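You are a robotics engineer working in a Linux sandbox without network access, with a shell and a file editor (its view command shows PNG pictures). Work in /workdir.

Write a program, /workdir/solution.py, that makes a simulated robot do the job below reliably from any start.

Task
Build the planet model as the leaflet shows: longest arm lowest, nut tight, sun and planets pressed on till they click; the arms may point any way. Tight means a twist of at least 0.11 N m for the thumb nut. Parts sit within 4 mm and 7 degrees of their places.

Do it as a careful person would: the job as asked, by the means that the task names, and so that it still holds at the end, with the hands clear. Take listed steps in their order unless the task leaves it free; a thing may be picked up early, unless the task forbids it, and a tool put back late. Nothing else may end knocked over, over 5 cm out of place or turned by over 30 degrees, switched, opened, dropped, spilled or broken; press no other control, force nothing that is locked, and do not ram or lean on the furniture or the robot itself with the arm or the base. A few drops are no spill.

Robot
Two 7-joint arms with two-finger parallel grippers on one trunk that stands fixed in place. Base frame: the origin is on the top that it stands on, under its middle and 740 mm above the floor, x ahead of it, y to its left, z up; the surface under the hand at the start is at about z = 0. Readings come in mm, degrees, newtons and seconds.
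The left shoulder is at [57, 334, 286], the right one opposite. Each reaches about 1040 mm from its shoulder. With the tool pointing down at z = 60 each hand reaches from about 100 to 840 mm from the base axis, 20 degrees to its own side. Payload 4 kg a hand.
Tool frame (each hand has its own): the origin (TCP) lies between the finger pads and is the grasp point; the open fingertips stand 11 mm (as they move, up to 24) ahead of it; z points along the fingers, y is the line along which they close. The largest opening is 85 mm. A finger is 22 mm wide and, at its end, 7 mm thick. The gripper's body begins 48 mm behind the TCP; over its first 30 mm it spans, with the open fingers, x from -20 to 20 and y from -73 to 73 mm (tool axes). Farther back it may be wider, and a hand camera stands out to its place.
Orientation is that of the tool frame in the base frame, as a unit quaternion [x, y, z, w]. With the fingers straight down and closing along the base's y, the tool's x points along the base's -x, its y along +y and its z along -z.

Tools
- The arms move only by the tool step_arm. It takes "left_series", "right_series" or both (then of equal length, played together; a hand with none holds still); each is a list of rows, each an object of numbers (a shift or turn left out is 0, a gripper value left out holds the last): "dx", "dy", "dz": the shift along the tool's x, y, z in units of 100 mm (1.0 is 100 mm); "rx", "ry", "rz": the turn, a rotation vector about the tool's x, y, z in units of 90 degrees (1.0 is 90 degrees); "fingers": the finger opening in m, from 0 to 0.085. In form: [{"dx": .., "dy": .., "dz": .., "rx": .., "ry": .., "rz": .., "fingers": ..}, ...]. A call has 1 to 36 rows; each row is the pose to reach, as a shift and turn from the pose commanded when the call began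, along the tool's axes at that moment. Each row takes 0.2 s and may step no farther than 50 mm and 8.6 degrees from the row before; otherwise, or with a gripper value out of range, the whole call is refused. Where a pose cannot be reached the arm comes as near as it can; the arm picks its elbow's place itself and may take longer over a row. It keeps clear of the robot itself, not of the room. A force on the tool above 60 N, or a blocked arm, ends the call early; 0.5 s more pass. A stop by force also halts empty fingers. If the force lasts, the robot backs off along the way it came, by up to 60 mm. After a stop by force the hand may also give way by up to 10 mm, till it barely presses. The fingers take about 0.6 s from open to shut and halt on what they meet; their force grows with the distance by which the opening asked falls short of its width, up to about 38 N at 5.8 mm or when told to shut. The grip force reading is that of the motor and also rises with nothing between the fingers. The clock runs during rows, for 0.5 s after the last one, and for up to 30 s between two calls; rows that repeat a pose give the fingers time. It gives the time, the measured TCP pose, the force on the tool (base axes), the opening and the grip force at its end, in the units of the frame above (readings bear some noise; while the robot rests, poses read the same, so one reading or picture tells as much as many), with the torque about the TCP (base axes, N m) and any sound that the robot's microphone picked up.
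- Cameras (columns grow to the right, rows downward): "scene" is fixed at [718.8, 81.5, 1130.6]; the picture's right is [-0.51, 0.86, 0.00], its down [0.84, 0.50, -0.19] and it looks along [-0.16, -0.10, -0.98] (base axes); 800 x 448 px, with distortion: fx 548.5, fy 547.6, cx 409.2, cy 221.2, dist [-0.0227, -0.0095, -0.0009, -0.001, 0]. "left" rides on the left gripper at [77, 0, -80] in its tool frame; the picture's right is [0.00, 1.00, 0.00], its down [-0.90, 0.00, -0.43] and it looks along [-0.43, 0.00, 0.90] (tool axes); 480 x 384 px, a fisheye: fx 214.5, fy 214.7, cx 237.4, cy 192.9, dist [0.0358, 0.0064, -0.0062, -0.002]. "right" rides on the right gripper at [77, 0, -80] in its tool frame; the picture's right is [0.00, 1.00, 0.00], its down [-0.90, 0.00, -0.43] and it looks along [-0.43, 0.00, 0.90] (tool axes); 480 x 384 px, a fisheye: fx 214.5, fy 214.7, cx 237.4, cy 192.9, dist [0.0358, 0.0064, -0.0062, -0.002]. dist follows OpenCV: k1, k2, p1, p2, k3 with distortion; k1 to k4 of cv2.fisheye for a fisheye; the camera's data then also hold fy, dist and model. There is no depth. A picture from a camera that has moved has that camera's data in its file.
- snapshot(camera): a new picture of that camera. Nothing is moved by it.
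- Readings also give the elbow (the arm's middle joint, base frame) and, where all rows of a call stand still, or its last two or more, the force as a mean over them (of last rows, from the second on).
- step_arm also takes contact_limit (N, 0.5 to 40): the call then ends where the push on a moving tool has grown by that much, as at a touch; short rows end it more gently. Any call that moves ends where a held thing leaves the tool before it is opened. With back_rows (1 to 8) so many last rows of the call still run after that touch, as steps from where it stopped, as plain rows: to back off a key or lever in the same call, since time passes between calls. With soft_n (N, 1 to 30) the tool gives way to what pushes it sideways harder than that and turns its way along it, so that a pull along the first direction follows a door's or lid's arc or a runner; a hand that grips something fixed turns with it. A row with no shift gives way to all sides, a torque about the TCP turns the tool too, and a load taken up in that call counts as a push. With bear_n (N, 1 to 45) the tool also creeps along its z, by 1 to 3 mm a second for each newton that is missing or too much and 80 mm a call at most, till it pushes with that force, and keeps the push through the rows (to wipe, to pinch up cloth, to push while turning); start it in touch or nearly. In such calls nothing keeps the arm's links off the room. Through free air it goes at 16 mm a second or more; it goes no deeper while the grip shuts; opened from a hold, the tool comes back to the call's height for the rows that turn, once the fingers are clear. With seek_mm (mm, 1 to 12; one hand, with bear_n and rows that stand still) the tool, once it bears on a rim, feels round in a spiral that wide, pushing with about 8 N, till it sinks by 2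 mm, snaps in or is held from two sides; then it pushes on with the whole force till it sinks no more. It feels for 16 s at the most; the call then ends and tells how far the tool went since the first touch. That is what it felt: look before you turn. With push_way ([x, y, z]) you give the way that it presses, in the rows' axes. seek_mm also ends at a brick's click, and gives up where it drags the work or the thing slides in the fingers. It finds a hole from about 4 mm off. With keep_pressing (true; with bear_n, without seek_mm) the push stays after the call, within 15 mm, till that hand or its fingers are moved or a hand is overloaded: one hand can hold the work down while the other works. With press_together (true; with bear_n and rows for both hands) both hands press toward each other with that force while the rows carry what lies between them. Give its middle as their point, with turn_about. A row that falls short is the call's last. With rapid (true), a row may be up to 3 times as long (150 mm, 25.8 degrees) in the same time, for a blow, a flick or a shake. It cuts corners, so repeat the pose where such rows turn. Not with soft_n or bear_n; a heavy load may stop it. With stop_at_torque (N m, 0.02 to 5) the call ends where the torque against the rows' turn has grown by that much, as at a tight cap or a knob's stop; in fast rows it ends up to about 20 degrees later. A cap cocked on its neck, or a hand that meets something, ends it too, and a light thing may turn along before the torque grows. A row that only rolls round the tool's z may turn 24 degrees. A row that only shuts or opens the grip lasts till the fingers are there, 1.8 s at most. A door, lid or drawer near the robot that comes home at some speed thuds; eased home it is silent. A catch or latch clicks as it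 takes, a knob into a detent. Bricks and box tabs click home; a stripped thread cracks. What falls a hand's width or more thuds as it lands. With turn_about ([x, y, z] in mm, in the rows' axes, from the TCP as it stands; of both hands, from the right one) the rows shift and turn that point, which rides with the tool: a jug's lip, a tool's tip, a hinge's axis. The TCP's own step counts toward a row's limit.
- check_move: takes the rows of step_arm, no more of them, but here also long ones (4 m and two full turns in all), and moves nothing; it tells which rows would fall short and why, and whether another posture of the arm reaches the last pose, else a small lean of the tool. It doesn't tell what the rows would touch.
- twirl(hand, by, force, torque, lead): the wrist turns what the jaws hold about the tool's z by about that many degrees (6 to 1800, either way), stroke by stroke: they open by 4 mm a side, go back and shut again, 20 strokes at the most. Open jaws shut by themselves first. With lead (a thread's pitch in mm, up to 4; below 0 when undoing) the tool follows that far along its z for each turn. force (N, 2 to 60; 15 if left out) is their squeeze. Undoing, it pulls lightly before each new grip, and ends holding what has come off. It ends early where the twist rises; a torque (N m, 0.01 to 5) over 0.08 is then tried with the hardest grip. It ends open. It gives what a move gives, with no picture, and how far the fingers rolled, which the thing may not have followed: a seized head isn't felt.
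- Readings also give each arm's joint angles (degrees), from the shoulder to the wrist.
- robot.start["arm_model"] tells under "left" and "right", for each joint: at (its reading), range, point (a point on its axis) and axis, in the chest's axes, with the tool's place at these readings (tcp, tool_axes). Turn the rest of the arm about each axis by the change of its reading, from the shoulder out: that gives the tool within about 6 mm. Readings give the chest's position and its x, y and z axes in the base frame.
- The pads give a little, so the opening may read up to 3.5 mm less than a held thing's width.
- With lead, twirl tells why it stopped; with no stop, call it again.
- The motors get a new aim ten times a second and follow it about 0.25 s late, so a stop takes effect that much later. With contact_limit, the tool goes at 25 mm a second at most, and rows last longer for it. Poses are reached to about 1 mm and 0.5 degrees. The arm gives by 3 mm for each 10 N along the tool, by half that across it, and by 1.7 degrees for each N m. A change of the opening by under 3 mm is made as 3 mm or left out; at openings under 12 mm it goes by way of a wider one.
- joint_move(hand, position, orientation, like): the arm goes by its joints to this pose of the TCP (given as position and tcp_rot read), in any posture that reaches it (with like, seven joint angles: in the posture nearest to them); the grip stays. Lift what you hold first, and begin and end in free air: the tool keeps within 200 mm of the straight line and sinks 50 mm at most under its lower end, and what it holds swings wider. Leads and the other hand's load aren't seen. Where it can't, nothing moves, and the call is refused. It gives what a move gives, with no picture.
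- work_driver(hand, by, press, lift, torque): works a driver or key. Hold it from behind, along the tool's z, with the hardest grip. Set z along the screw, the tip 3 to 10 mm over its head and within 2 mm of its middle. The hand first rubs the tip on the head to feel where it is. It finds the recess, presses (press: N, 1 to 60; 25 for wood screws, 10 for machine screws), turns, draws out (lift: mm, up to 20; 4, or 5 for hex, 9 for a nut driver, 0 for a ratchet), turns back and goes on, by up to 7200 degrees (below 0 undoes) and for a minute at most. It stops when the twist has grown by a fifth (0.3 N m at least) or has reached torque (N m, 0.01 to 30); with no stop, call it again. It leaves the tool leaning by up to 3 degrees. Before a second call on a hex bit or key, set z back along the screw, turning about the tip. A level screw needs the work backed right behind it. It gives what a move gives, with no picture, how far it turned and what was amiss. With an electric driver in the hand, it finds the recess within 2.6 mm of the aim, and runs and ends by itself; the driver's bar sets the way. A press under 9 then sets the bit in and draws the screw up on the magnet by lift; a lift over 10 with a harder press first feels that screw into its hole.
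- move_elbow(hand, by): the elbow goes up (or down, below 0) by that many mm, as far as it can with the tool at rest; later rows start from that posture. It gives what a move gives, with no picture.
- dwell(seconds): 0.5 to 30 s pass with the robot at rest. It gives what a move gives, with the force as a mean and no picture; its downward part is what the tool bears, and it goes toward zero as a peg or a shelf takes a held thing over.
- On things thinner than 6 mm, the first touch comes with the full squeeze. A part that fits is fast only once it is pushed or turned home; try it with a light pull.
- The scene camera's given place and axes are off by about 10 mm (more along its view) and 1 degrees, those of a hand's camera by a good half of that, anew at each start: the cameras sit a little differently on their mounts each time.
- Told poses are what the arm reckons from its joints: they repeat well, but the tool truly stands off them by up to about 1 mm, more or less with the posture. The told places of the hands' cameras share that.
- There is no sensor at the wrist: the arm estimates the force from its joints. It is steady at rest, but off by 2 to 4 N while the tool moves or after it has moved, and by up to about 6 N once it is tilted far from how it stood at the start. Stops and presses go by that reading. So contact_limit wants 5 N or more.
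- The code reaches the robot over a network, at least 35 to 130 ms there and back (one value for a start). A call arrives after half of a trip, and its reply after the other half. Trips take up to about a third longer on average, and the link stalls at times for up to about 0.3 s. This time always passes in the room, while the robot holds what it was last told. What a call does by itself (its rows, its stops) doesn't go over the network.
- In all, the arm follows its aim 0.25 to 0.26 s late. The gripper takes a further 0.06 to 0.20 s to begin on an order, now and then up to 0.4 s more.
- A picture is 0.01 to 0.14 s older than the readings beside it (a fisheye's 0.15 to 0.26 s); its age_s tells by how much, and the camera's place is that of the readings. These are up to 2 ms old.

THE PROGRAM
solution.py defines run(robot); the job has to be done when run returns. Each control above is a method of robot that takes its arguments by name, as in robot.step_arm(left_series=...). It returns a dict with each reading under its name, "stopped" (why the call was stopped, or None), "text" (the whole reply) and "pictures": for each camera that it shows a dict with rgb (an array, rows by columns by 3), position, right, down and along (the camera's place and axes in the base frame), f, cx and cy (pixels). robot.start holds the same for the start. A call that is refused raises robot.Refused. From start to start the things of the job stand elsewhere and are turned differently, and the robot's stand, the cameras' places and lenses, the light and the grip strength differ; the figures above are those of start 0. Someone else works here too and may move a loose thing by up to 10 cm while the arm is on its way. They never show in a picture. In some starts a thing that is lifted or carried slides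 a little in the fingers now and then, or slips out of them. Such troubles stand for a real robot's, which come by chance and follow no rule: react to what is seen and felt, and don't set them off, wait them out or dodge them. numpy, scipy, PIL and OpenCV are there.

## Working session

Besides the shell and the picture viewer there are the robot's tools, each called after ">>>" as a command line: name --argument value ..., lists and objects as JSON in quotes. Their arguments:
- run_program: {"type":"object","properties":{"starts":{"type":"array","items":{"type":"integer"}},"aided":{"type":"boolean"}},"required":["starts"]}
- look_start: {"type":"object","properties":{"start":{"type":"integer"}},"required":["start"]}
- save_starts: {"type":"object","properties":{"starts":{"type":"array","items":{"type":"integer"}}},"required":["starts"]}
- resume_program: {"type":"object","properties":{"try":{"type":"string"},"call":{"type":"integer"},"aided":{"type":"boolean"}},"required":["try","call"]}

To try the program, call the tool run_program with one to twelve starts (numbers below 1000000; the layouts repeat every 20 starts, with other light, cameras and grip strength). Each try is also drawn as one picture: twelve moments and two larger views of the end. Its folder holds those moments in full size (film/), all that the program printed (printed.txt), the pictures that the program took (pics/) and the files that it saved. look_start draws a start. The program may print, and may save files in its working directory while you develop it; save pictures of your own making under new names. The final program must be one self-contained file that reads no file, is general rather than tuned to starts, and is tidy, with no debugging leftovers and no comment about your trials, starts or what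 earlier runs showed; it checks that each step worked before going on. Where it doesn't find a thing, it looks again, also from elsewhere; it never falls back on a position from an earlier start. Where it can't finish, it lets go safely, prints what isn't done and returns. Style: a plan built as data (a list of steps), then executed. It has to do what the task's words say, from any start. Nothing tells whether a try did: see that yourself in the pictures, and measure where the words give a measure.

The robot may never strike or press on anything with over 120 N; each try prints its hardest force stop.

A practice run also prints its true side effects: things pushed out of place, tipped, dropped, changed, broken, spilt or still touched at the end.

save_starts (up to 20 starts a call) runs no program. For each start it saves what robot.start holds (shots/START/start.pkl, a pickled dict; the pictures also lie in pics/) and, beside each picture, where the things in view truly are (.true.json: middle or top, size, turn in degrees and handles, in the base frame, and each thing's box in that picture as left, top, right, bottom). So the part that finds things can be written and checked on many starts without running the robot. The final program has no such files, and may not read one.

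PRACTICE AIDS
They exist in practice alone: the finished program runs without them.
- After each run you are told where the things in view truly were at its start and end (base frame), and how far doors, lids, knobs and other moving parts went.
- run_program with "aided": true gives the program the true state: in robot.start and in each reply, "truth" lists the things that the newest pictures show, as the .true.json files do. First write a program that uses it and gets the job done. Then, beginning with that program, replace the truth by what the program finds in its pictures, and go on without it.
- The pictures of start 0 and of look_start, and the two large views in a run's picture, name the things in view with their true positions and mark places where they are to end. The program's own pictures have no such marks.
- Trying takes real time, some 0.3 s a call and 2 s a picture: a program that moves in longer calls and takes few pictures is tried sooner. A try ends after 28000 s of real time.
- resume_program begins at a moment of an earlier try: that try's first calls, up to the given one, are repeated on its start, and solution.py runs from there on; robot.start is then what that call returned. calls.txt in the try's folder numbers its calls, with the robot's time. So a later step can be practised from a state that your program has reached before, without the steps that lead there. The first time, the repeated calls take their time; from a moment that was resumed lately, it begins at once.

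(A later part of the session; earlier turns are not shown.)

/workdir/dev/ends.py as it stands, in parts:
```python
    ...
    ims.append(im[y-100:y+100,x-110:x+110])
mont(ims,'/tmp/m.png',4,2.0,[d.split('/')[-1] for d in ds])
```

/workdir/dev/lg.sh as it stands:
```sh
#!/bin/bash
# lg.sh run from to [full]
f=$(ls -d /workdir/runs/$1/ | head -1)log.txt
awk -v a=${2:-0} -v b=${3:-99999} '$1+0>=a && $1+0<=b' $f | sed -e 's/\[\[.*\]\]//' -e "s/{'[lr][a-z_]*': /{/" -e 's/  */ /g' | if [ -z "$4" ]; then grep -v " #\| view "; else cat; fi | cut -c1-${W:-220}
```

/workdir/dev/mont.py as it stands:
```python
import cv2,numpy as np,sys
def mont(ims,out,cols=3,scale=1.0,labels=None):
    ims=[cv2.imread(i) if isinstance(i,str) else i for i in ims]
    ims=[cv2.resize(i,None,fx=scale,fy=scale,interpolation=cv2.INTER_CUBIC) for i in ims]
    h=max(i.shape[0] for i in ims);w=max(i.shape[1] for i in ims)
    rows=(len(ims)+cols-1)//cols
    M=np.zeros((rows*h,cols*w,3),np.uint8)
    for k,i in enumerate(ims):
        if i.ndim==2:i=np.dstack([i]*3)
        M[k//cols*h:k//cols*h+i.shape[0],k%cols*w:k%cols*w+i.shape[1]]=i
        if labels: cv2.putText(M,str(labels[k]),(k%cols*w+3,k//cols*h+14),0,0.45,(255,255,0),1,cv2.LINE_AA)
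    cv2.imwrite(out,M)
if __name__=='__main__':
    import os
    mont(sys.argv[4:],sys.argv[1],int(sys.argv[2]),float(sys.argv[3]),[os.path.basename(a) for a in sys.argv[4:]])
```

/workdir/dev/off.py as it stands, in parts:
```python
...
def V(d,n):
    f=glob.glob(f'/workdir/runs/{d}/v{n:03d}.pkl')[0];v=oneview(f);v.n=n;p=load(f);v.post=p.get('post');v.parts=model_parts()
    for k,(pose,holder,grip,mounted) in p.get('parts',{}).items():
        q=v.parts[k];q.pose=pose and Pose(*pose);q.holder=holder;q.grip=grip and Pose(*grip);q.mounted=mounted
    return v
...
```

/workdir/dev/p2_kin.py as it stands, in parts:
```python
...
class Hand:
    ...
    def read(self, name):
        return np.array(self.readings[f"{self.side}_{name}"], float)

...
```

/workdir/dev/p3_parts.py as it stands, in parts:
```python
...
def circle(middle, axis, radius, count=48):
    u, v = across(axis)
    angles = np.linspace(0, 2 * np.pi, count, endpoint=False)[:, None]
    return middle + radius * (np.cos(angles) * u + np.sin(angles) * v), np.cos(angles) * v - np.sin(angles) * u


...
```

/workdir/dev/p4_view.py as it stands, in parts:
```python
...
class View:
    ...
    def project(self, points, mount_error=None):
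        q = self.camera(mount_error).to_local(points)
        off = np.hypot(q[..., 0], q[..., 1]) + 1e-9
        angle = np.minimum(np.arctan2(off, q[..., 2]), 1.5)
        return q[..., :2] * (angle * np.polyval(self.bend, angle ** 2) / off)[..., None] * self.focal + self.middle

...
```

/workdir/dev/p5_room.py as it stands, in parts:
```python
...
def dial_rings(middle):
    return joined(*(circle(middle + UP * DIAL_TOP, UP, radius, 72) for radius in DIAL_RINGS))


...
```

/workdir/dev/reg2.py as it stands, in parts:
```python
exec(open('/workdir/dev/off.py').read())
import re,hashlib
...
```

View /workdir/runs/044_start170/film.png

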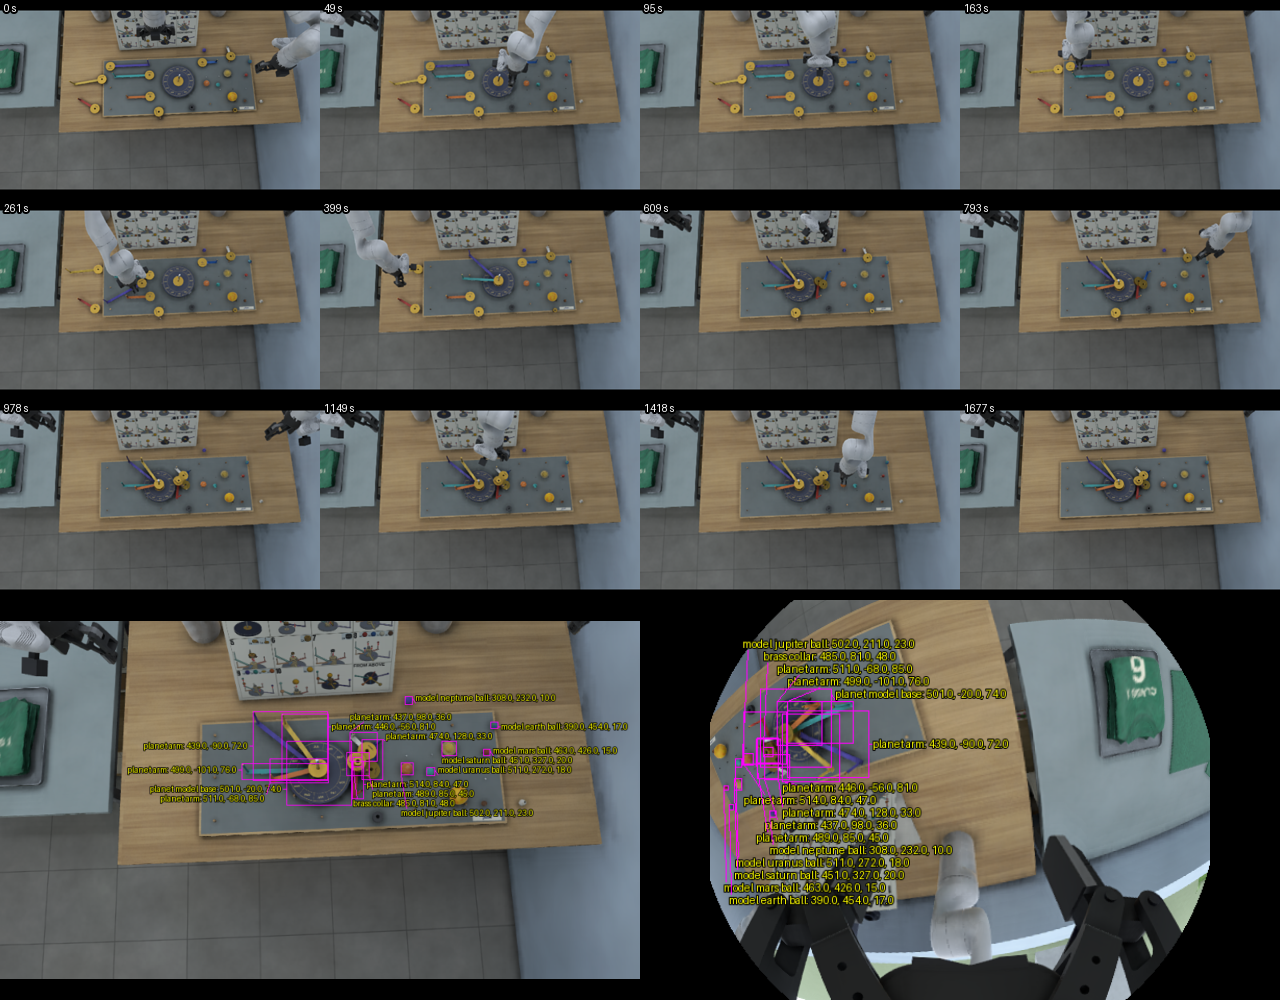

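```bash
cd /workdir/dev; W=260 ./lg.sh 044_start170 470 580 f
```

```text
470 view 67
470 = shows_at Jupiter arm [v67] <[480.9 79.2 59.8] tilt0@0 x@-68> -> True (0.0s)
470 = confirm Jupiter arm right -> None (0.0s)
470 PRINT done: put the Jupiter arm on the post
470 STEP 4 put the Mars arm on the post after call 338
470 = is_on Mars arm -> False (0.0s)
470 > pick Mars arm
470 > locate Mars arm
470 = choose_grasp Mars arm -> [10.64 right <[ 579.4 -400.2 26.8] tilt179@-173 x@57> 12.00] (0.0s)
472 #339 r step_ {5} p=[ 599.3 -143.1 109.2] F=[-1.5 -0.8 0. ] gap=85.2 [] [18 46 -2 74 0 60 70] dr5 wall242
474 #340 r step_ {5} p=[ 627.9 -347.8 94.4] F=[-0.2 -0.1 0.4] gap=85.2 [] [ 0 46 4 77 -4 57 71] dr13 wall217
475 #341 r step_ {2} p=[ 620.2 -427.9 88.9] F=[-1.1 -0.6 0.5] gap=85.2 [] [-6 47 7 77 -6 57 72] dr22 wall183
476 view 68
478 #344 r step_ {3} p=[ 536.9 -374.7 87.4] F=[-1.1 -1. 1.2] gap=85.2 [] [-1 38 7 97 -6 46 68] dr20 wall211
479 view 69
479 search Mars arm scores 0.79 q 0.81 <[ 604.7 -361.9 5.1] tilt0@-147 x@-123>
479 = locate Mars arm -> [v68 v69] <[ 604.7 -361.9 5.1] tilt0@-147 x@-123> (0.6s)
479 = choose_grasp Mars arm -> [3.89 right <[ 579. -401.3 25.3] tilt180@33 x@57> 12.00] (0.1s)
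481 #347 r step_ {2} p=[ 579. -402.2 70.4] F=[-0.9 -1.5 0.4] gap=28.1 [] [-4 44 6 89 -6 48 70] dr20 wall194
482 view 70
483 #350 r step_ {1} p=[ 579.8 -401.8 48.1] F=[ 0. -0.6 -0.2] gap=28.1 [] [-4 46 6 90 -6 45 70] dr19 wall193
485 #351 r step_ {6, 'contact': 7} p=[ 579.3 -401.6 24.5] F=[-1.8 -0.2 1. ] gap=28.1 [] [-5 48 5 90 -6 42 70] dr18 wall188
486 #352 r step_ {1} p=[ 579.4 -401.6 24.9] F=[-1.8 -0.1 1. ] gap=28.1 [] [-5 48 5 90 -6 42 70] dr18 wall188
487 #353 r step_ {1} p=[ 579.4 -401.9 26.2] F=[-1.4 -0.1 2.6] gap=12.1 [] [-5 48 5 90 -6 42 70] dr18 wall188
488 #354 r step_ {2} p=[ 579.3 -401.5 71.2] F=[-0.4 -0.5 -0.5] gap=12.1 [] [-4 44 7 89 -7 48 71] dr22 wall195
488 = pick Mars arm -> None <[47.1 -0.9 21.5] tilt180@8 x@180>12.1 (0.8s)
489 view 71
489 = fit_in_hand Mars arm v71 -> 0.66 <[47.4 -0.2 21.3] tilt176@-8 x@-180> (0.0s)
489 = best_goal Mars arm -> <[480.9 79.2 68.9] tilt0@0 x@-12> (0.1s)
489 > thread_on Mars arm
491 #357 r step_ {5} p=[ 610.1 -311.7 148.5] F=[-0.2 -0.1 -1.9] gap=12.1 [] [ 2 41 1 77 -2 63 78] dr2 wall223
492 #358 r step_ {4} p=[ 620.5 -184.2 174.5] F=[-0.5 0. -2. ] gap=12.1 [] [11 44 -6 66 3 72 92] dr14 wall239
494 #359 r step_ {3} p=[604.8 -84.5 196.2] F=[ 0.1 -0.8 -2.2] gap=12.1 [] [ 18 46 -12 58 7 78 103] dr27 wall241
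495 #360 r step_ {3} p=[567.1 10.3 218.6] F=[ 0. -1.2 -0.7] gap=12.1 [] [ 26 49 -17 49 10 85 115] dr36 wall254
496 #361 r step_ {4} p=[528.7 69.6 172.7] F=[ 0.3 -0.7 -1.1] gap=12.1 [] [ 31 52 -20 52 13 80 121] dr45 wall268
497 view 72
497 = fit_in_hand Mars arm v72 -> 0.81 <[47.2 -0.2 21.5] tilt175@-15 x@-180> (0.0s)
497 = measure_post [v72] -> 0.35 [480.75 78.92 0. ] (0.0s)
498 #364 r step_ {1} p=[528.2 69.7 164.2] F=[ 0. -0.3 -0.5] gap=12.1 [] [ 31 54 -20 50 13 82 122] dr45 wall276
499 #365 r step_ {2} p=[528.9 69.7 163.8] F=[-0.6 -1. -1.1] gap=12.1 [] [ 31 54 -20 50 13 82 122] dr45 wall276
504 #366 r step_ {21, 'contact': 7} p=[528.5 70. 84.1] F=[-1.7 -0.7 -1.2] gap=12.1 [] [ 32 58 -18 57 12 71 122] dr46 wall294
504 = thread_on Mars arm <[480.9 79.2 68.9] tilt0@0 x@-12> -> None (0.5s)
506 #367 r step_ {4} p=[528.9 69.8 83.3] F=[-1.8 -0.2 0.3] gap=16.3 [] [ 32 58 -18 57 12 71 122] dr46 wall294
507 #368 r step_ {1} p=[528.7 69.6 83.5] F=[-2. -0.1 0.7] gap=22.4 [] [ 32 58 -18 57 12 71 122] dr46 wall294
508 #369 r step_ {1} p=[528.5 69.8 128. ] F=[-1.2 -0.7 -0.5] gap=22.4 [] [ 32 55 -19 54 12 77 122] dr44 wall283
508 > confirm Mars arm
509 view 73
509 = shows_at Mars arm [v73] <[480.8 78.9 68.9] tilt0@0 x@-12> -> True (0.0s)
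509 = confirm Mars arm right -> None (0.0s)
509 PRINT done: put the Mars arm on the post
509 STEP 5 put the Earth arm on the post after call 371
509 = is_on Earth arm -> False (0.0s)
509 > pick Earth arm
509 > locate Earth arm
509 = choose_grasp Earth arm -> [10.36 left <[379.8 261.7 32.7] tilt178@-154 x@-90> 12.00] (0.0s)
510 #372 r move_ {'by': 200} p=[528.5 69.6 128.7] F=[-0.8 -0.5 0.5] gap=22.4 ['right hand out of reach, approached as far as the arm can: row 1'] [ 36 54 -7 54 2 76 128] dr16 wall279
512 #373 r step_ {5} p=[562.2 -45.7 213.7] F=[-1.1 -0.1 0.6] gap=22.4 [] [ 28 43 0 60 -2 80 104] dr1 wall243
514 #374 r step_ {6} p=[ 552.5 -185.7 302.4] F=[-1.7 0.2 0.3] gap=22.4 [] [21 30 12 67 -8 86 78] dr24 wall294
516 #375 r step_ {5} p=[ 508.4 -289.5 363.3] F=[-1. -0.6 -0.2] gap=22.4 [] [18 20 20 72 -8 90 53] dr34 wall259
517 #376 r step_ {4} p=[ 453.7 -355.4 403.5] F=[-0.7 -0.1 0.1] gap=22.4 [] [16 12 27 77 -6 94 32] dr31 wall240
518 #377 r step_ {4} p=[ 386.9 -403.8 433.9] F=[-0.3 -0.6 0.6] gap=22.4 [] [16 3 31 81 -2 97 7] dr11 wall220
520 #378 r step_ {1} p=[ 370.2 -412.8 440.7] F=[-1. 0. -0.6] gap=22.4 [] [15 1 31 82 0 98 1] dr4 wall217
522 #379 l step_ {8} p=[408.1 378.1 245.97] F=[ 1. -0.4 2.1] gap=85.2 [] [ 2 10 11 108 -2 62 40] dr12 wall350
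524 #380 l step_ {7} p=[345.6 273.4 109.37] F=[2.3 0.9 1.8] gap=85.2 [] [ 8 18 -4 131 3 31 69] dr7 wall337
525 #381 l step_ {1} p=[329.6 262.7 95.67] F=[ 0.8 -0.5 2.4] gap=85.2 [] [ 9 19 -6 134 4 27 72] dr12 wall334
526 view 74
527 #384 l step_ {3} p=[429.7 263.3 94.67] F=[ 1.8 -0.7 0.9] gap=85.2 [] [ 6 28 -5 117 4 36 76] dr12 wall309
528 view 75
528 search Earth arm scores 0.84 q 0.79 <[383.3 198.6 12.9] tilt1@17 x@90>
528 search Uranus scores 0.99 q 0.91 <[510.5 271.7 18.3] tilt0@33 x@0>
528 = locate Earth arm -> [v74 v75] <[383.3 198.6 12.9] tilt1@17 x@90> (0.9s)
528 = choose_grasp Earth arm -> [4.37 left <[383.6 245.7 33.2] tilt179@-163 x@-90> 12.00] (0.1s)
530 #387 l step_ {2} p=[384.4 246.2 78.27] F=[ 1.4 -0.4 1.7] gap=28.1 [] [ 10 27 -5 125 4 30 72] dr14 wall312
532 view 76
532 #390 l step_ {1} p=[383.7 246.2 55.27] F=[ 0.8 -0.4 2.1] gap=28.1 [] [ 10 30 -5 126 4 25 72] dr14 wall300
534 #391 l step_ {6, 'contact': 7} p=[384.2 245.7 33.57] F=[ 1.8 -0.2 1.8] gap=28.1 [] [ 11 34 -4 126 5 21 71] dr14 wall287
535 #392 l step_ {1} p=[384.3 245.6 33.67] F=[ 1.9 -0.2 1.7] gap=28.1 [] [ 11 34 -4 126 5 21 71] dr14 wall287
536 #393 l step_ {2} p=[383.6 246. 33.17] F=[ 0.9 -0.2 1.7] gap=28.1 [] [ 11 34 -4 126 5 21 71] dr12 wall287
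537 #394 l step_ {1} p=[383.6 246.1 33.17] F=[0.7 0.1 2. ] gap=12.1 [] [ 11 34 -4 126 5 21 71] dr12 wall287
538 #395 l step_ {1} p=[383. 246.1 78.17] F=[ 1.8 0.3 -0.2] gap=12.1 [] [ 10 27 -5 124 4 30 71] dr14 wall312
538 = pick Earth arm -> None <[47.5 0.2 20.3] tilt180@143 x@-180>12.1 (1.0s)
539 view 77
539 = fit_in_hand Earth arm v77 -> 0.83 <[47.4 -0.3 20.4] tilt176@5 x@-180> (0.0s)
539 = best_goal Earth arm -> <[480.8 78.9 78. ] tilt0@0 x@132> (0.0s)
539 > thread_on Earth arm
542 #398 l step_ {10} p=[448.5 114.8 171.07] F=[1.3 0. 0.3] gap=12.1 [] [ 28 24 1 103 -3 49 22] dr3 wall319
543 view 78
543 = fit_in_hand Earth arm v78 -> 0.78 <[47.4 -0.1 20.4] tilt175@11 x@-178> (0.0s)
543 = measure_post [v78] -> 0.39 [480.42 79.12 0. ] (0.0s)
544 #401 l step_ {1} p=[446.8 114.4 162.17] F=[ 1.2 -0.2 -0.3] gap=12.1 [] [ 28 25 1 104 -4 47 21] dr3 wall318
545 #402 l step_ {2} p=[446.7 114.5 162.27] F=[1.5 0.4 0.2] gap=12.1 [] [ 28 25 1 104 -4 47 21] dr3 wall318
549 #403 l step_ {18, 'contact': 7} p=[446.7 114.3 92.07] F=[1.6 0.5 1.2] gap=12.1 [] [ 28 32 0 109 -4 35 22] dr1 wall294
549 = thread_on Earth arm <[480.8 78.9 78. ] tilt0@0 x@132> -> None (0.3s)
550 #404 l step_ {4} p=[446.6 114.4 91.87] F=[1.8 0.5 1.7] gap=16.3 [] [ 28 32 0 110 -4 34 22] dr1 wall294
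551 #405 l step_ {1} p=[446.6 114.5 91.87] F=[1.7 0.5 1.8] gap=22.4 [] [ 28 32 0 110 -4 34 22] dr1 wall294
552 #406 l step_ {2} p=[446.4 114.5 137.47] F=[0.7 0.8 1.3] gap=22.4 [] [ 28 27 1 107 -4 42 21] dr2 wall311
552 > confirm Earth arm
553 view 79
553 = shows_at Earth arm [v79] <[480.4 79.1 78. ] tilt0@0 x@132> -> True (0.0s)
553 = confirm Earth arm left -> None (0.0s)
553 PRINT done: put the Earth arm on the post
553 STEP 6 put the Venus arm on the post after call 408
553 = is_on Venus arm -> False (0.0s)
553 > pick Venus arm
553 > locate Venus arm
553 = choose_grasp Venus arm -> [27.06 left <[350.1 371.1 30.5] tilt179@-112 x@-151> 50.00] (0.1s)
557 #409 l step_ {11} p=[314.8 430.7 95.67] F=[ 1.6 -0.3 1.7] gap=84.8 [] [-29 19 -8 134 6 27 122] dr16 wall307
558 view 80
560 #412 l step_ {6} p=[416.6 349.3 95.77] F=[0.9 0.3 1.6] gap=84.8 [] [-19 27 -21 120 16 35 138] dr52 wall310
561 view 81
561 search Venus arm scores 0.77 q 0.90 <[354.7 354.4 12.6] tilt2@-106 x@-167>
561 search Mars scores 0.95 q 0.94 <[464.9 427.1 13.6] tilt0@114 x@-0>
561 search Earth scores 0.89 q 0.92 <[389.3 454.3 17.4] tilt0@48 x@0>
561 = locate Venus arm -> [v80 v81] <[354.7 354.4 12.6] tilt2@-106 x@-167> (0.8s)
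561 = choose_grasp Venus arm -> [26.00 left <[354.6 354. 29.7] tilt178@74 x@-107> 50.00] (0.1s)
562 #415 l move_ {'by': 200} p=[416.4 349.8 95.77] F=[1.2 1.4 1.4] gap=84.8 ['left hand out of reach, approached as far as the arm can: row 1'] [-19 27 -21 120 17 35 138] dr52 wall310
564 #416 l step_ {5} p=[365.2 352.9 77.77] F=[1.4 0. 0.5] gap=66.0 [] [ -8 24 -6 131 9 25 108] dr15 wall320
564 #417 l step_ {1} p=[354. 352.8 75.37] F=[ 1. -0.2 1.6] gap=66.0 [] [ -6 24 -4 133 8 24 102] dr8 wall322
565 view 82
566 #420 l step_ {1} p=[354.4 353.3 51.87] F=[ 1.8 -0.3 2.1] gap=66.0 [] [ -5 28 -2 134 9 18 101] dr7 wall309
568 #421 l step_ {6, 'contact': 7} p=[356. 353.8 30.17] F=[ 2.5 -0.3 3. ] gap=66.5 [] [ -4 32 -1 135 10 13 100] dr3 wall295
569 #422 l step_ {1} p=[355.8 353.9 29.67] F=[ 4.9 -0.6 3.3] gap=66.8 [] [ -5 32 -2 135 10 13 100] dr6 wall294
570 #423 l step_ {2} p=[354.8 354. 31.27] F=[4.1 0.3 5.7] gap=66.8 [] [ -5 31 -2 135 10 13 100] dr5 wall295
571 #424 l step_ {2} p=[355.8 354.4 28.87] F=[ 7.4 -1.2 3.3] gap=66.8 [] [ -5 32 -2 135 10 13 100] dr5 wall293
572 #425 l step_ {2} p=[354.3 353.8 31.47] F=[ 5.5 -0.7 9.5] gap=66.8 [] [ -4 31 -1 135 10 13 100] dr4 wall296
573 keys {'stopped in row 1 (left hand)': 'the force on the tool passed its limit at 60 N (the readings', 'stops so far': '1, the hardest at 60 N'}
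573 #426 l step_ {1} p=[349.3 355.3 41.77] F=[ 0.9 -0.7 4.6] gap=0.0 ['stops so far: 1, the hardest at 60 N', 'stopped in row 1 (left hand): the force on the tool passed its limit at 60 N (the readings are from '] [ -5 29 -2 136 10 14 100] dr5 wall304
575 #427 l step_ {1} p=[349.2 355.1 41.77] F=[ 1.2 -1.1 1. ] gap=66.5 ['stops so far: 1, the hardest at 60 N'] [ -4 29 -2 136 11 14 100] dr4 wall304
576 #428 l step_ {1} p=[355.1 353.4 74.27] F=[ 0.8 -1.7 1.7] gap=66.5 ['stops so far: 1, the hardest at 60 N'] [ -7 24 -5 133 9 22 101] dr12 wall322
576 PRINT the fingers shut to 0 mm instead of holding Venus arm
578 #430 l step_ {3} p=[355.2 353.6 184.47] F=[0.7 0.4 1.8] gap=66.5 ['stops so far: 1, the hardest at 60 N'] [-12 8 -10 124 4 47 107] dr8 wall353
580 = is_on Venus arm -> False (0.0s)
580 > pick Venus arm
580 > locate Venus arm
580 = choose_grasp Venus arm -> [22.75 left <[354.6 354.1 30.2] tilt179@94 x@-167> 50.00] (0.1s)
```

```bash
cd /workdir/dev; cat p2_kin.py
```

```text
# ---------------------------------------------------------------- the robot's arms

UPPER_ARM, FOREARM = 421.0, 314.5
ELBOW_SWING = 2.6  # mm that the elbow may swing out for each degree that the tool turns


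class Linkage:
    """One arm's joints, for telling beforehand what it reaches with its elbow up."""

    def __init__(self, start, side):
        model = start["arm_model"][side]
        chest = Pose(start["chest position"], np.array(start["chest axes"]).T)
        self.zero = np.array(model["at"], float)
        self.limits = np.array(model["range"], float)
        self.limits[4:6] = (-120, 120), (6, self.limits[5, 1])  # the wrist is never to flip over
        self.points = chest.to_world(model["point"])
        self.axes = unit(np.array(model["axis"]) @ chest.R.T)
        u, _, vt = np.linalg.svd(chest.R @ np.array(model["tool_axes"]).T)
        self.tool = Pose(chest.to_world(model["tcp"]), u @ vt)
        self.column = at_height(self.points[0], 0.0)
        self.hand_length = (self.tool.p - self.points[5]) @ self.tool.R[:, 2]

    def forward(self, q):
        """The tool's pose, and each joint's point and axis."""
        R, t = np.eye(3), np.zeros(3)
        points, axes = np.empty((7, 3)), np.empty((7, 3))
        for i in range(7):
            points[i], axes[i] = R @ self.points[i] + t, R @ self.axes[i]
            R = R @ turn(self.axes[i] * (q[i] - self.zero[i]))
            t = points[i] - R @ self.points[i]
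        return Pose(t, R) @ self.tool, points, axes

    def middle_line(self, q):
        """Points along the arm from above the shoulder on; the last five are past the wrist, the camera among them."""
        tool, joints, _ = self.forward(q)
        return np.concatenate([np.linspace(joints[1], joints[3], 5)[2:], np.linspace(joints[3], joints[5], 6),
                               np.linspace(joints[5], tool.p, 5)[1:], [tool.to_world([50, 0, -130])]])

    def slack(self, q):
        """How many degrees are left to the nearest joint limit; a nearly straight elbow counts as one."""
        return min((q - self.limits[:, 0]).min(), (self.limits[:, 1] - q).min(), (q[3] - 12.0) / 2)

    def solve(self, pose):
        """The joint angles of the elbow-up posture for a pose, or None where the arm is too short or too long."""
        wrist = backed(pose, self.hand_length).p
        aim = wrist - at_height(self.column, self.points[1][2])
        for _ in range(3):
            span = norm(aim)
            if not 180.0 < span < UPPER_ARM + FOREARM:
                return None
            raised, inner = (math.degrees(math.acos((UPPER_ARM ** 2 + b ** 2 - c ** 2) / (2 * UPPER_ARM * b)))
                             for b, c in ((span, FOREARM), (FOREARM, span)))
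            q = np.array([self.axes[0][2] * bearing(aim), angle_between(UP, aim) - raised, 0, 180 - inner, 0, 0, 0])
            straight, _, axes = self.forward(q)
            aim += wrist - backed(straight, self.hand_length).p
        hinge = np.cross(straight.R[:, 2], pose.R[:, 2])
        q[4] = math.degrees(math.atan2(axes[4] @ np.cross(axes[5], hinge), axes[5] @ hinge))
        q[5] = angle_between(straight.R[:, 2], pose.R[:, 2])
        q[6] = rotvec_of(turn(-axes[5] * q[5]) @ turn(-axes[4] * q[4]) @ pose.R @ straight.R.T) @ axes[6]
        return q


class Hand:
    """Moves one hand along straight lines and keeps its newest readings."""

    def __init__(self, robot, side, readings):
        self.robot, self.side, self.readings, self.offset = robot, side, readings, np.zeros(3)
        self.links, self.aim, self.sounds = Linkage(robot.start, side), self.pose, ""
        self.tool_from_camera, self.mount_error, self.mat_tone = None, np.zeros(6), np.array([4.55, -0.07, 0.02])

    def read(self, name):
        return np.array(self.readings[f"{self.side}_{name}"], float)

    @property
    def pose(self):
        return Pose(self.read("position") + self.offset, Rotation.from_quat(self.read("tcp_rot")).as_matrix())

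    @property
    def gap(self):
        return float(self.read("finger_gap"))

    def call(self, control, **arguments):
        try:
            reply = getattr(self.robot, control)(**arguments)
        except self.robot.Refused as refusal:
            raise Trouble(f"{control} was refused: {refusal}") from refusal
        self.readings.update({name: value for name, value in reply.items() if name in self.readings})
        self.sounds += f" {reply.get('heard', '')}"
        if "hand" in arguments:
            self.aim = self.pose
        return reply

    def play(self, poses, gap=None, **options):
        """Rows count from the pose last commanded; the aim, our reckoning of it, is drawn towards the readings."""
        rows = []
        for pose in poses:
            numbers = np.r_[self.aim.to_local(pose.p) / 100, rotvec_of(self.aim.R.T @ pose.R) / 90].round(6)
            rows.append(dict(zip(("dx", "dy", "dz", "rx", "ry", "rz"), map(float, numbers))))
            if gap is not None:
                rows[-1]["fingers"] = float(np.clip(gap, 0, 85)) / 1000
        reply = self.call("step_arm", **{f"{self.side}_series": rows}, **options)
        last, now = poses[-1], self.pose
        if reply["stopped"] or "bear_n" in options or norm(now.p - last.p) > 1.5:
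            self.aim = now
        else:
            self.aim = Pose(last.p + 0.35 * (now.p - last.p), turn(0.35 * rotvec_of(now.R @ last.R.T)) @ last.R)
        return reply

    def between(self, a, b, stride):
        """Poses from a to b: straight if that is short and needs hardly a turn, else as the joints turn evenly."""
        shift, spin = b.p - a.p, rotvec_of(b.R @ a.R.T)
        ends = [None] if norm(shift[:2]) < 165 and norm(spin) < 10 else [self.links.solve(a), self.links.solve(b)]

        def poses(count):
            if any(q is None for q in ends):
                return [Pose(a.p + t * shift, turn(t * spin) @ a.R) for t in np.linspace(0, 1, count + 1)]
            return [self.links.forward(q)[0] for q in np.linspace(*ends, count + 1)]

        longest = max(max(norm(y.p - x.p) / stride, turned(x.R, y.R) / 7.6) for x, y in itertools.pairwise(poses(8)))
        return poses(max(1, math.ceil(8 * longest)))[1:-1] + [b]

    def path(self, goals):
        poses = []
        for goal in goals:
            poses += self.between(poses[-1] if poses else self.pose, goal, 45.0)
        return poses

    def elbow_drift(self):
        """How far the elbow has swung away from its highest place."""
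        q = self.links.solve(self.pose)
        return 0.0 if q is None else norm(self.read("elbow") - self.links.forward(q)[1][3])

    def move(self, *goals, gap=None, leeway=None):
        """Go through the goals in free air. Turns swing the elbow out; it is raised before that exceeds the leeway."""
        poses = self.path(goals)
        while poses:
            count = math.ceil(len(poses) / math.ceil(len(poses) / 36))
            if leeway is not None:
                swing = ELBOW_SWING * np.cumsum([turned(a.R, b.R) for a, b in zip([self.pose] + poses, poses[:count])])
                if self.elbow_drift() > max(leeway - swing[-1], 35):
                    self.call("move_elbow", hand=self.side, by=200)
                count = max(min(count, 3), np.searchsorted(swing, leeway - self.elbow_drift(), "right"))
            reply, end = self.play(poses[:count], gap), poses[count - 1]
            if not reply["stopped"] and norm(self.pose.p - end.p) > 3:
                reply = self.play(self.path([end, end]), gap)
            if reply["stopped"] or norm(self.pose.p - end.p) > 6:
                raise Trouble(f"the {self.side} hand did not get there: {reply['stopped'] or 'out of reach'}")
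            poses = poses[count:]
        if leeway is not None and self.elbow_drift() > leeway + 60:
            self.call("move_elbow", hand=self.side, by=200)

    def settle(self, goal, within=0.5):
        """Go to a pose exactly. The joints stick in small steps, so a miss is mended by coming in anew."""
        self.move(goal)
        for _ in range(3):
            if norm((self.pose.p - goal.p) * (1, 1, 0.5)) > within:
                self.move(backed(goal, 4), goal)

    def swing_to(self, goal):
        """Go by the joints into the elbow-up posture of a pose."""
        q = self.links.solve(goal)
        if q is None:
            raise Trouble(f"the {self.side} hand does not reach {goal.p.round()}")
        self.call("joint_move", hand=self.side, position=(goal.p - self.offset).tolist(),
                  orientation=Rotation.from_matrix(goal.R).as_quat().tolist(), like=q.tolist())

    def straighten(self):
        """Go back into the elbow-up posture if the wrist has flipped over."""
        q = self.links.solve(self.pose)
        if q is not None and self.links.slack(q) > 0 and self.read("joint angles")[5] < 0:
            self.swing_to(self.pose)

    def look(self):
        self.call("dwell", seconds=0.5)
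        return View(self, self.call("snapshot", camera=self.side)["pictures"][self.side])

    def fingers(self, gap, rows=1):
        return self.play([self.aim] * rows, gap)

    def feel(self, goal, limit, stride=4.0):
        """Go slowly towards a pose until something pushes back."""
        return self.play(self.between(self.aim, goal, max(stride, norm(goal.p - self.aim.p) / 34)), contact_limit=limit)

    def bear_down(self, force, **options):
        return self.play([self.aim] * 4, bear_n=force, push_way=(-UP @ self.aim.R).tolist(), **options)

    def ease_off(self):
        """Rise till the tool no longer bears down on anything."""
        for _ in range(8):
            force = self.read("ft_force")[2]
            if force > 3.5:
                self.play([self.aim.shifted(UP * 0.35 * (force - 1))] * 2)
                self.aim = self.pose

    def relax_at(self, goal):
        """Close in on a pose by the readings; after a press the pose last commanded is not known well."""
        for attempt in range(5):
            self.aim = self.pose
            if not attempt or norm(goal.p - self.aim.p) > 0.7:
                self.feel(goal, 20, 1.5)
```

```bash
cd /workdir/dev; cat > /tmp/a.py <<'EOF'
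exec(open('/workdir/dev/off.py').read())
d='044_start170';ims=[]
for n in (66,67,68,71,72,73,78,79):
    v=V(d,n);im=np.clip(v.rgb[...,::-1]*1.3,0,255).astype(np.uint8).copy()
    for u in v.project(dial_rings(v.post)[0]): cv2.circle(im,tuple(u.round().astype(int).tolist()),1,(0,255,0),-1)
    cv2.putText(im,str(n),(5,20),0,0.7,(255,255,255),2);ims.append(im)
mont(ims,'/tmp/m.png',4)
EOF
python3 /tmp/a.py && echo ok; W=260 ./lg.sh 044_start170 464 470 f
```

```text
ok
465 keys {'stopped in row 23 (right hand)': 'the force on the tool changed by as much as was asked; the c'}
465 #333 r step_ {23, 'contact': 7} p=[499.1 35. 79.7] F=[-1.1 -0.5 2.2] gap=12.1 ['stopped in row 23 (right hand): the force on the tool changed by as much as was asked; the commanded'] [36 48 -6 76 3 56 71] dr18 wall253
465 = thread_on Jupiter arm <[480.8 79.2 59.8] tilt0@0 x@-68> -> None (0.3s)
467 #334 r step_ {4} p=[499.1 35.1 79.7] F=[-0.3 -0.6 1.6] gap=16.3 [] [36 49 -6 76 3 57 71] dr16 wall254
468 #335 r step_ {1} p=[499.1 35.1 79.6] F=[-0.3 -0.7 1.6] gap=22.4 [] [36 49 -6 76 3 57 71] dr16 wall254
469 #336 r step_ {1} p=[499. 35. 124.7] F=[-0.8 -1.2 -0.8] gap=22.4 [] [36 46 -6 73 3 63 71] dr17 wall238
469 > confirm Jupiter arm
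470 view 67
470 = shows_at Jupiter arm [v67] <[480.9 79.2 59.8] tilt0@0 x@-68> -> True (0.0s)
470 = confirm Jupiter arm right -> None (0.0s)
470 PRINT done: put the Jupiter arm on the post
470 STEP 4 put the Mars arm on the post after call 338
470 = is_on Mars arm -> False (0.0s)
470 > pick Mars arm
470 > locate Mars arm
470 = choose_grasp Mars arm -> [10.64 right <[ 579.4 -400.2 26.8] tilt179@-173 x@57> 12.00] (0.0s)
```

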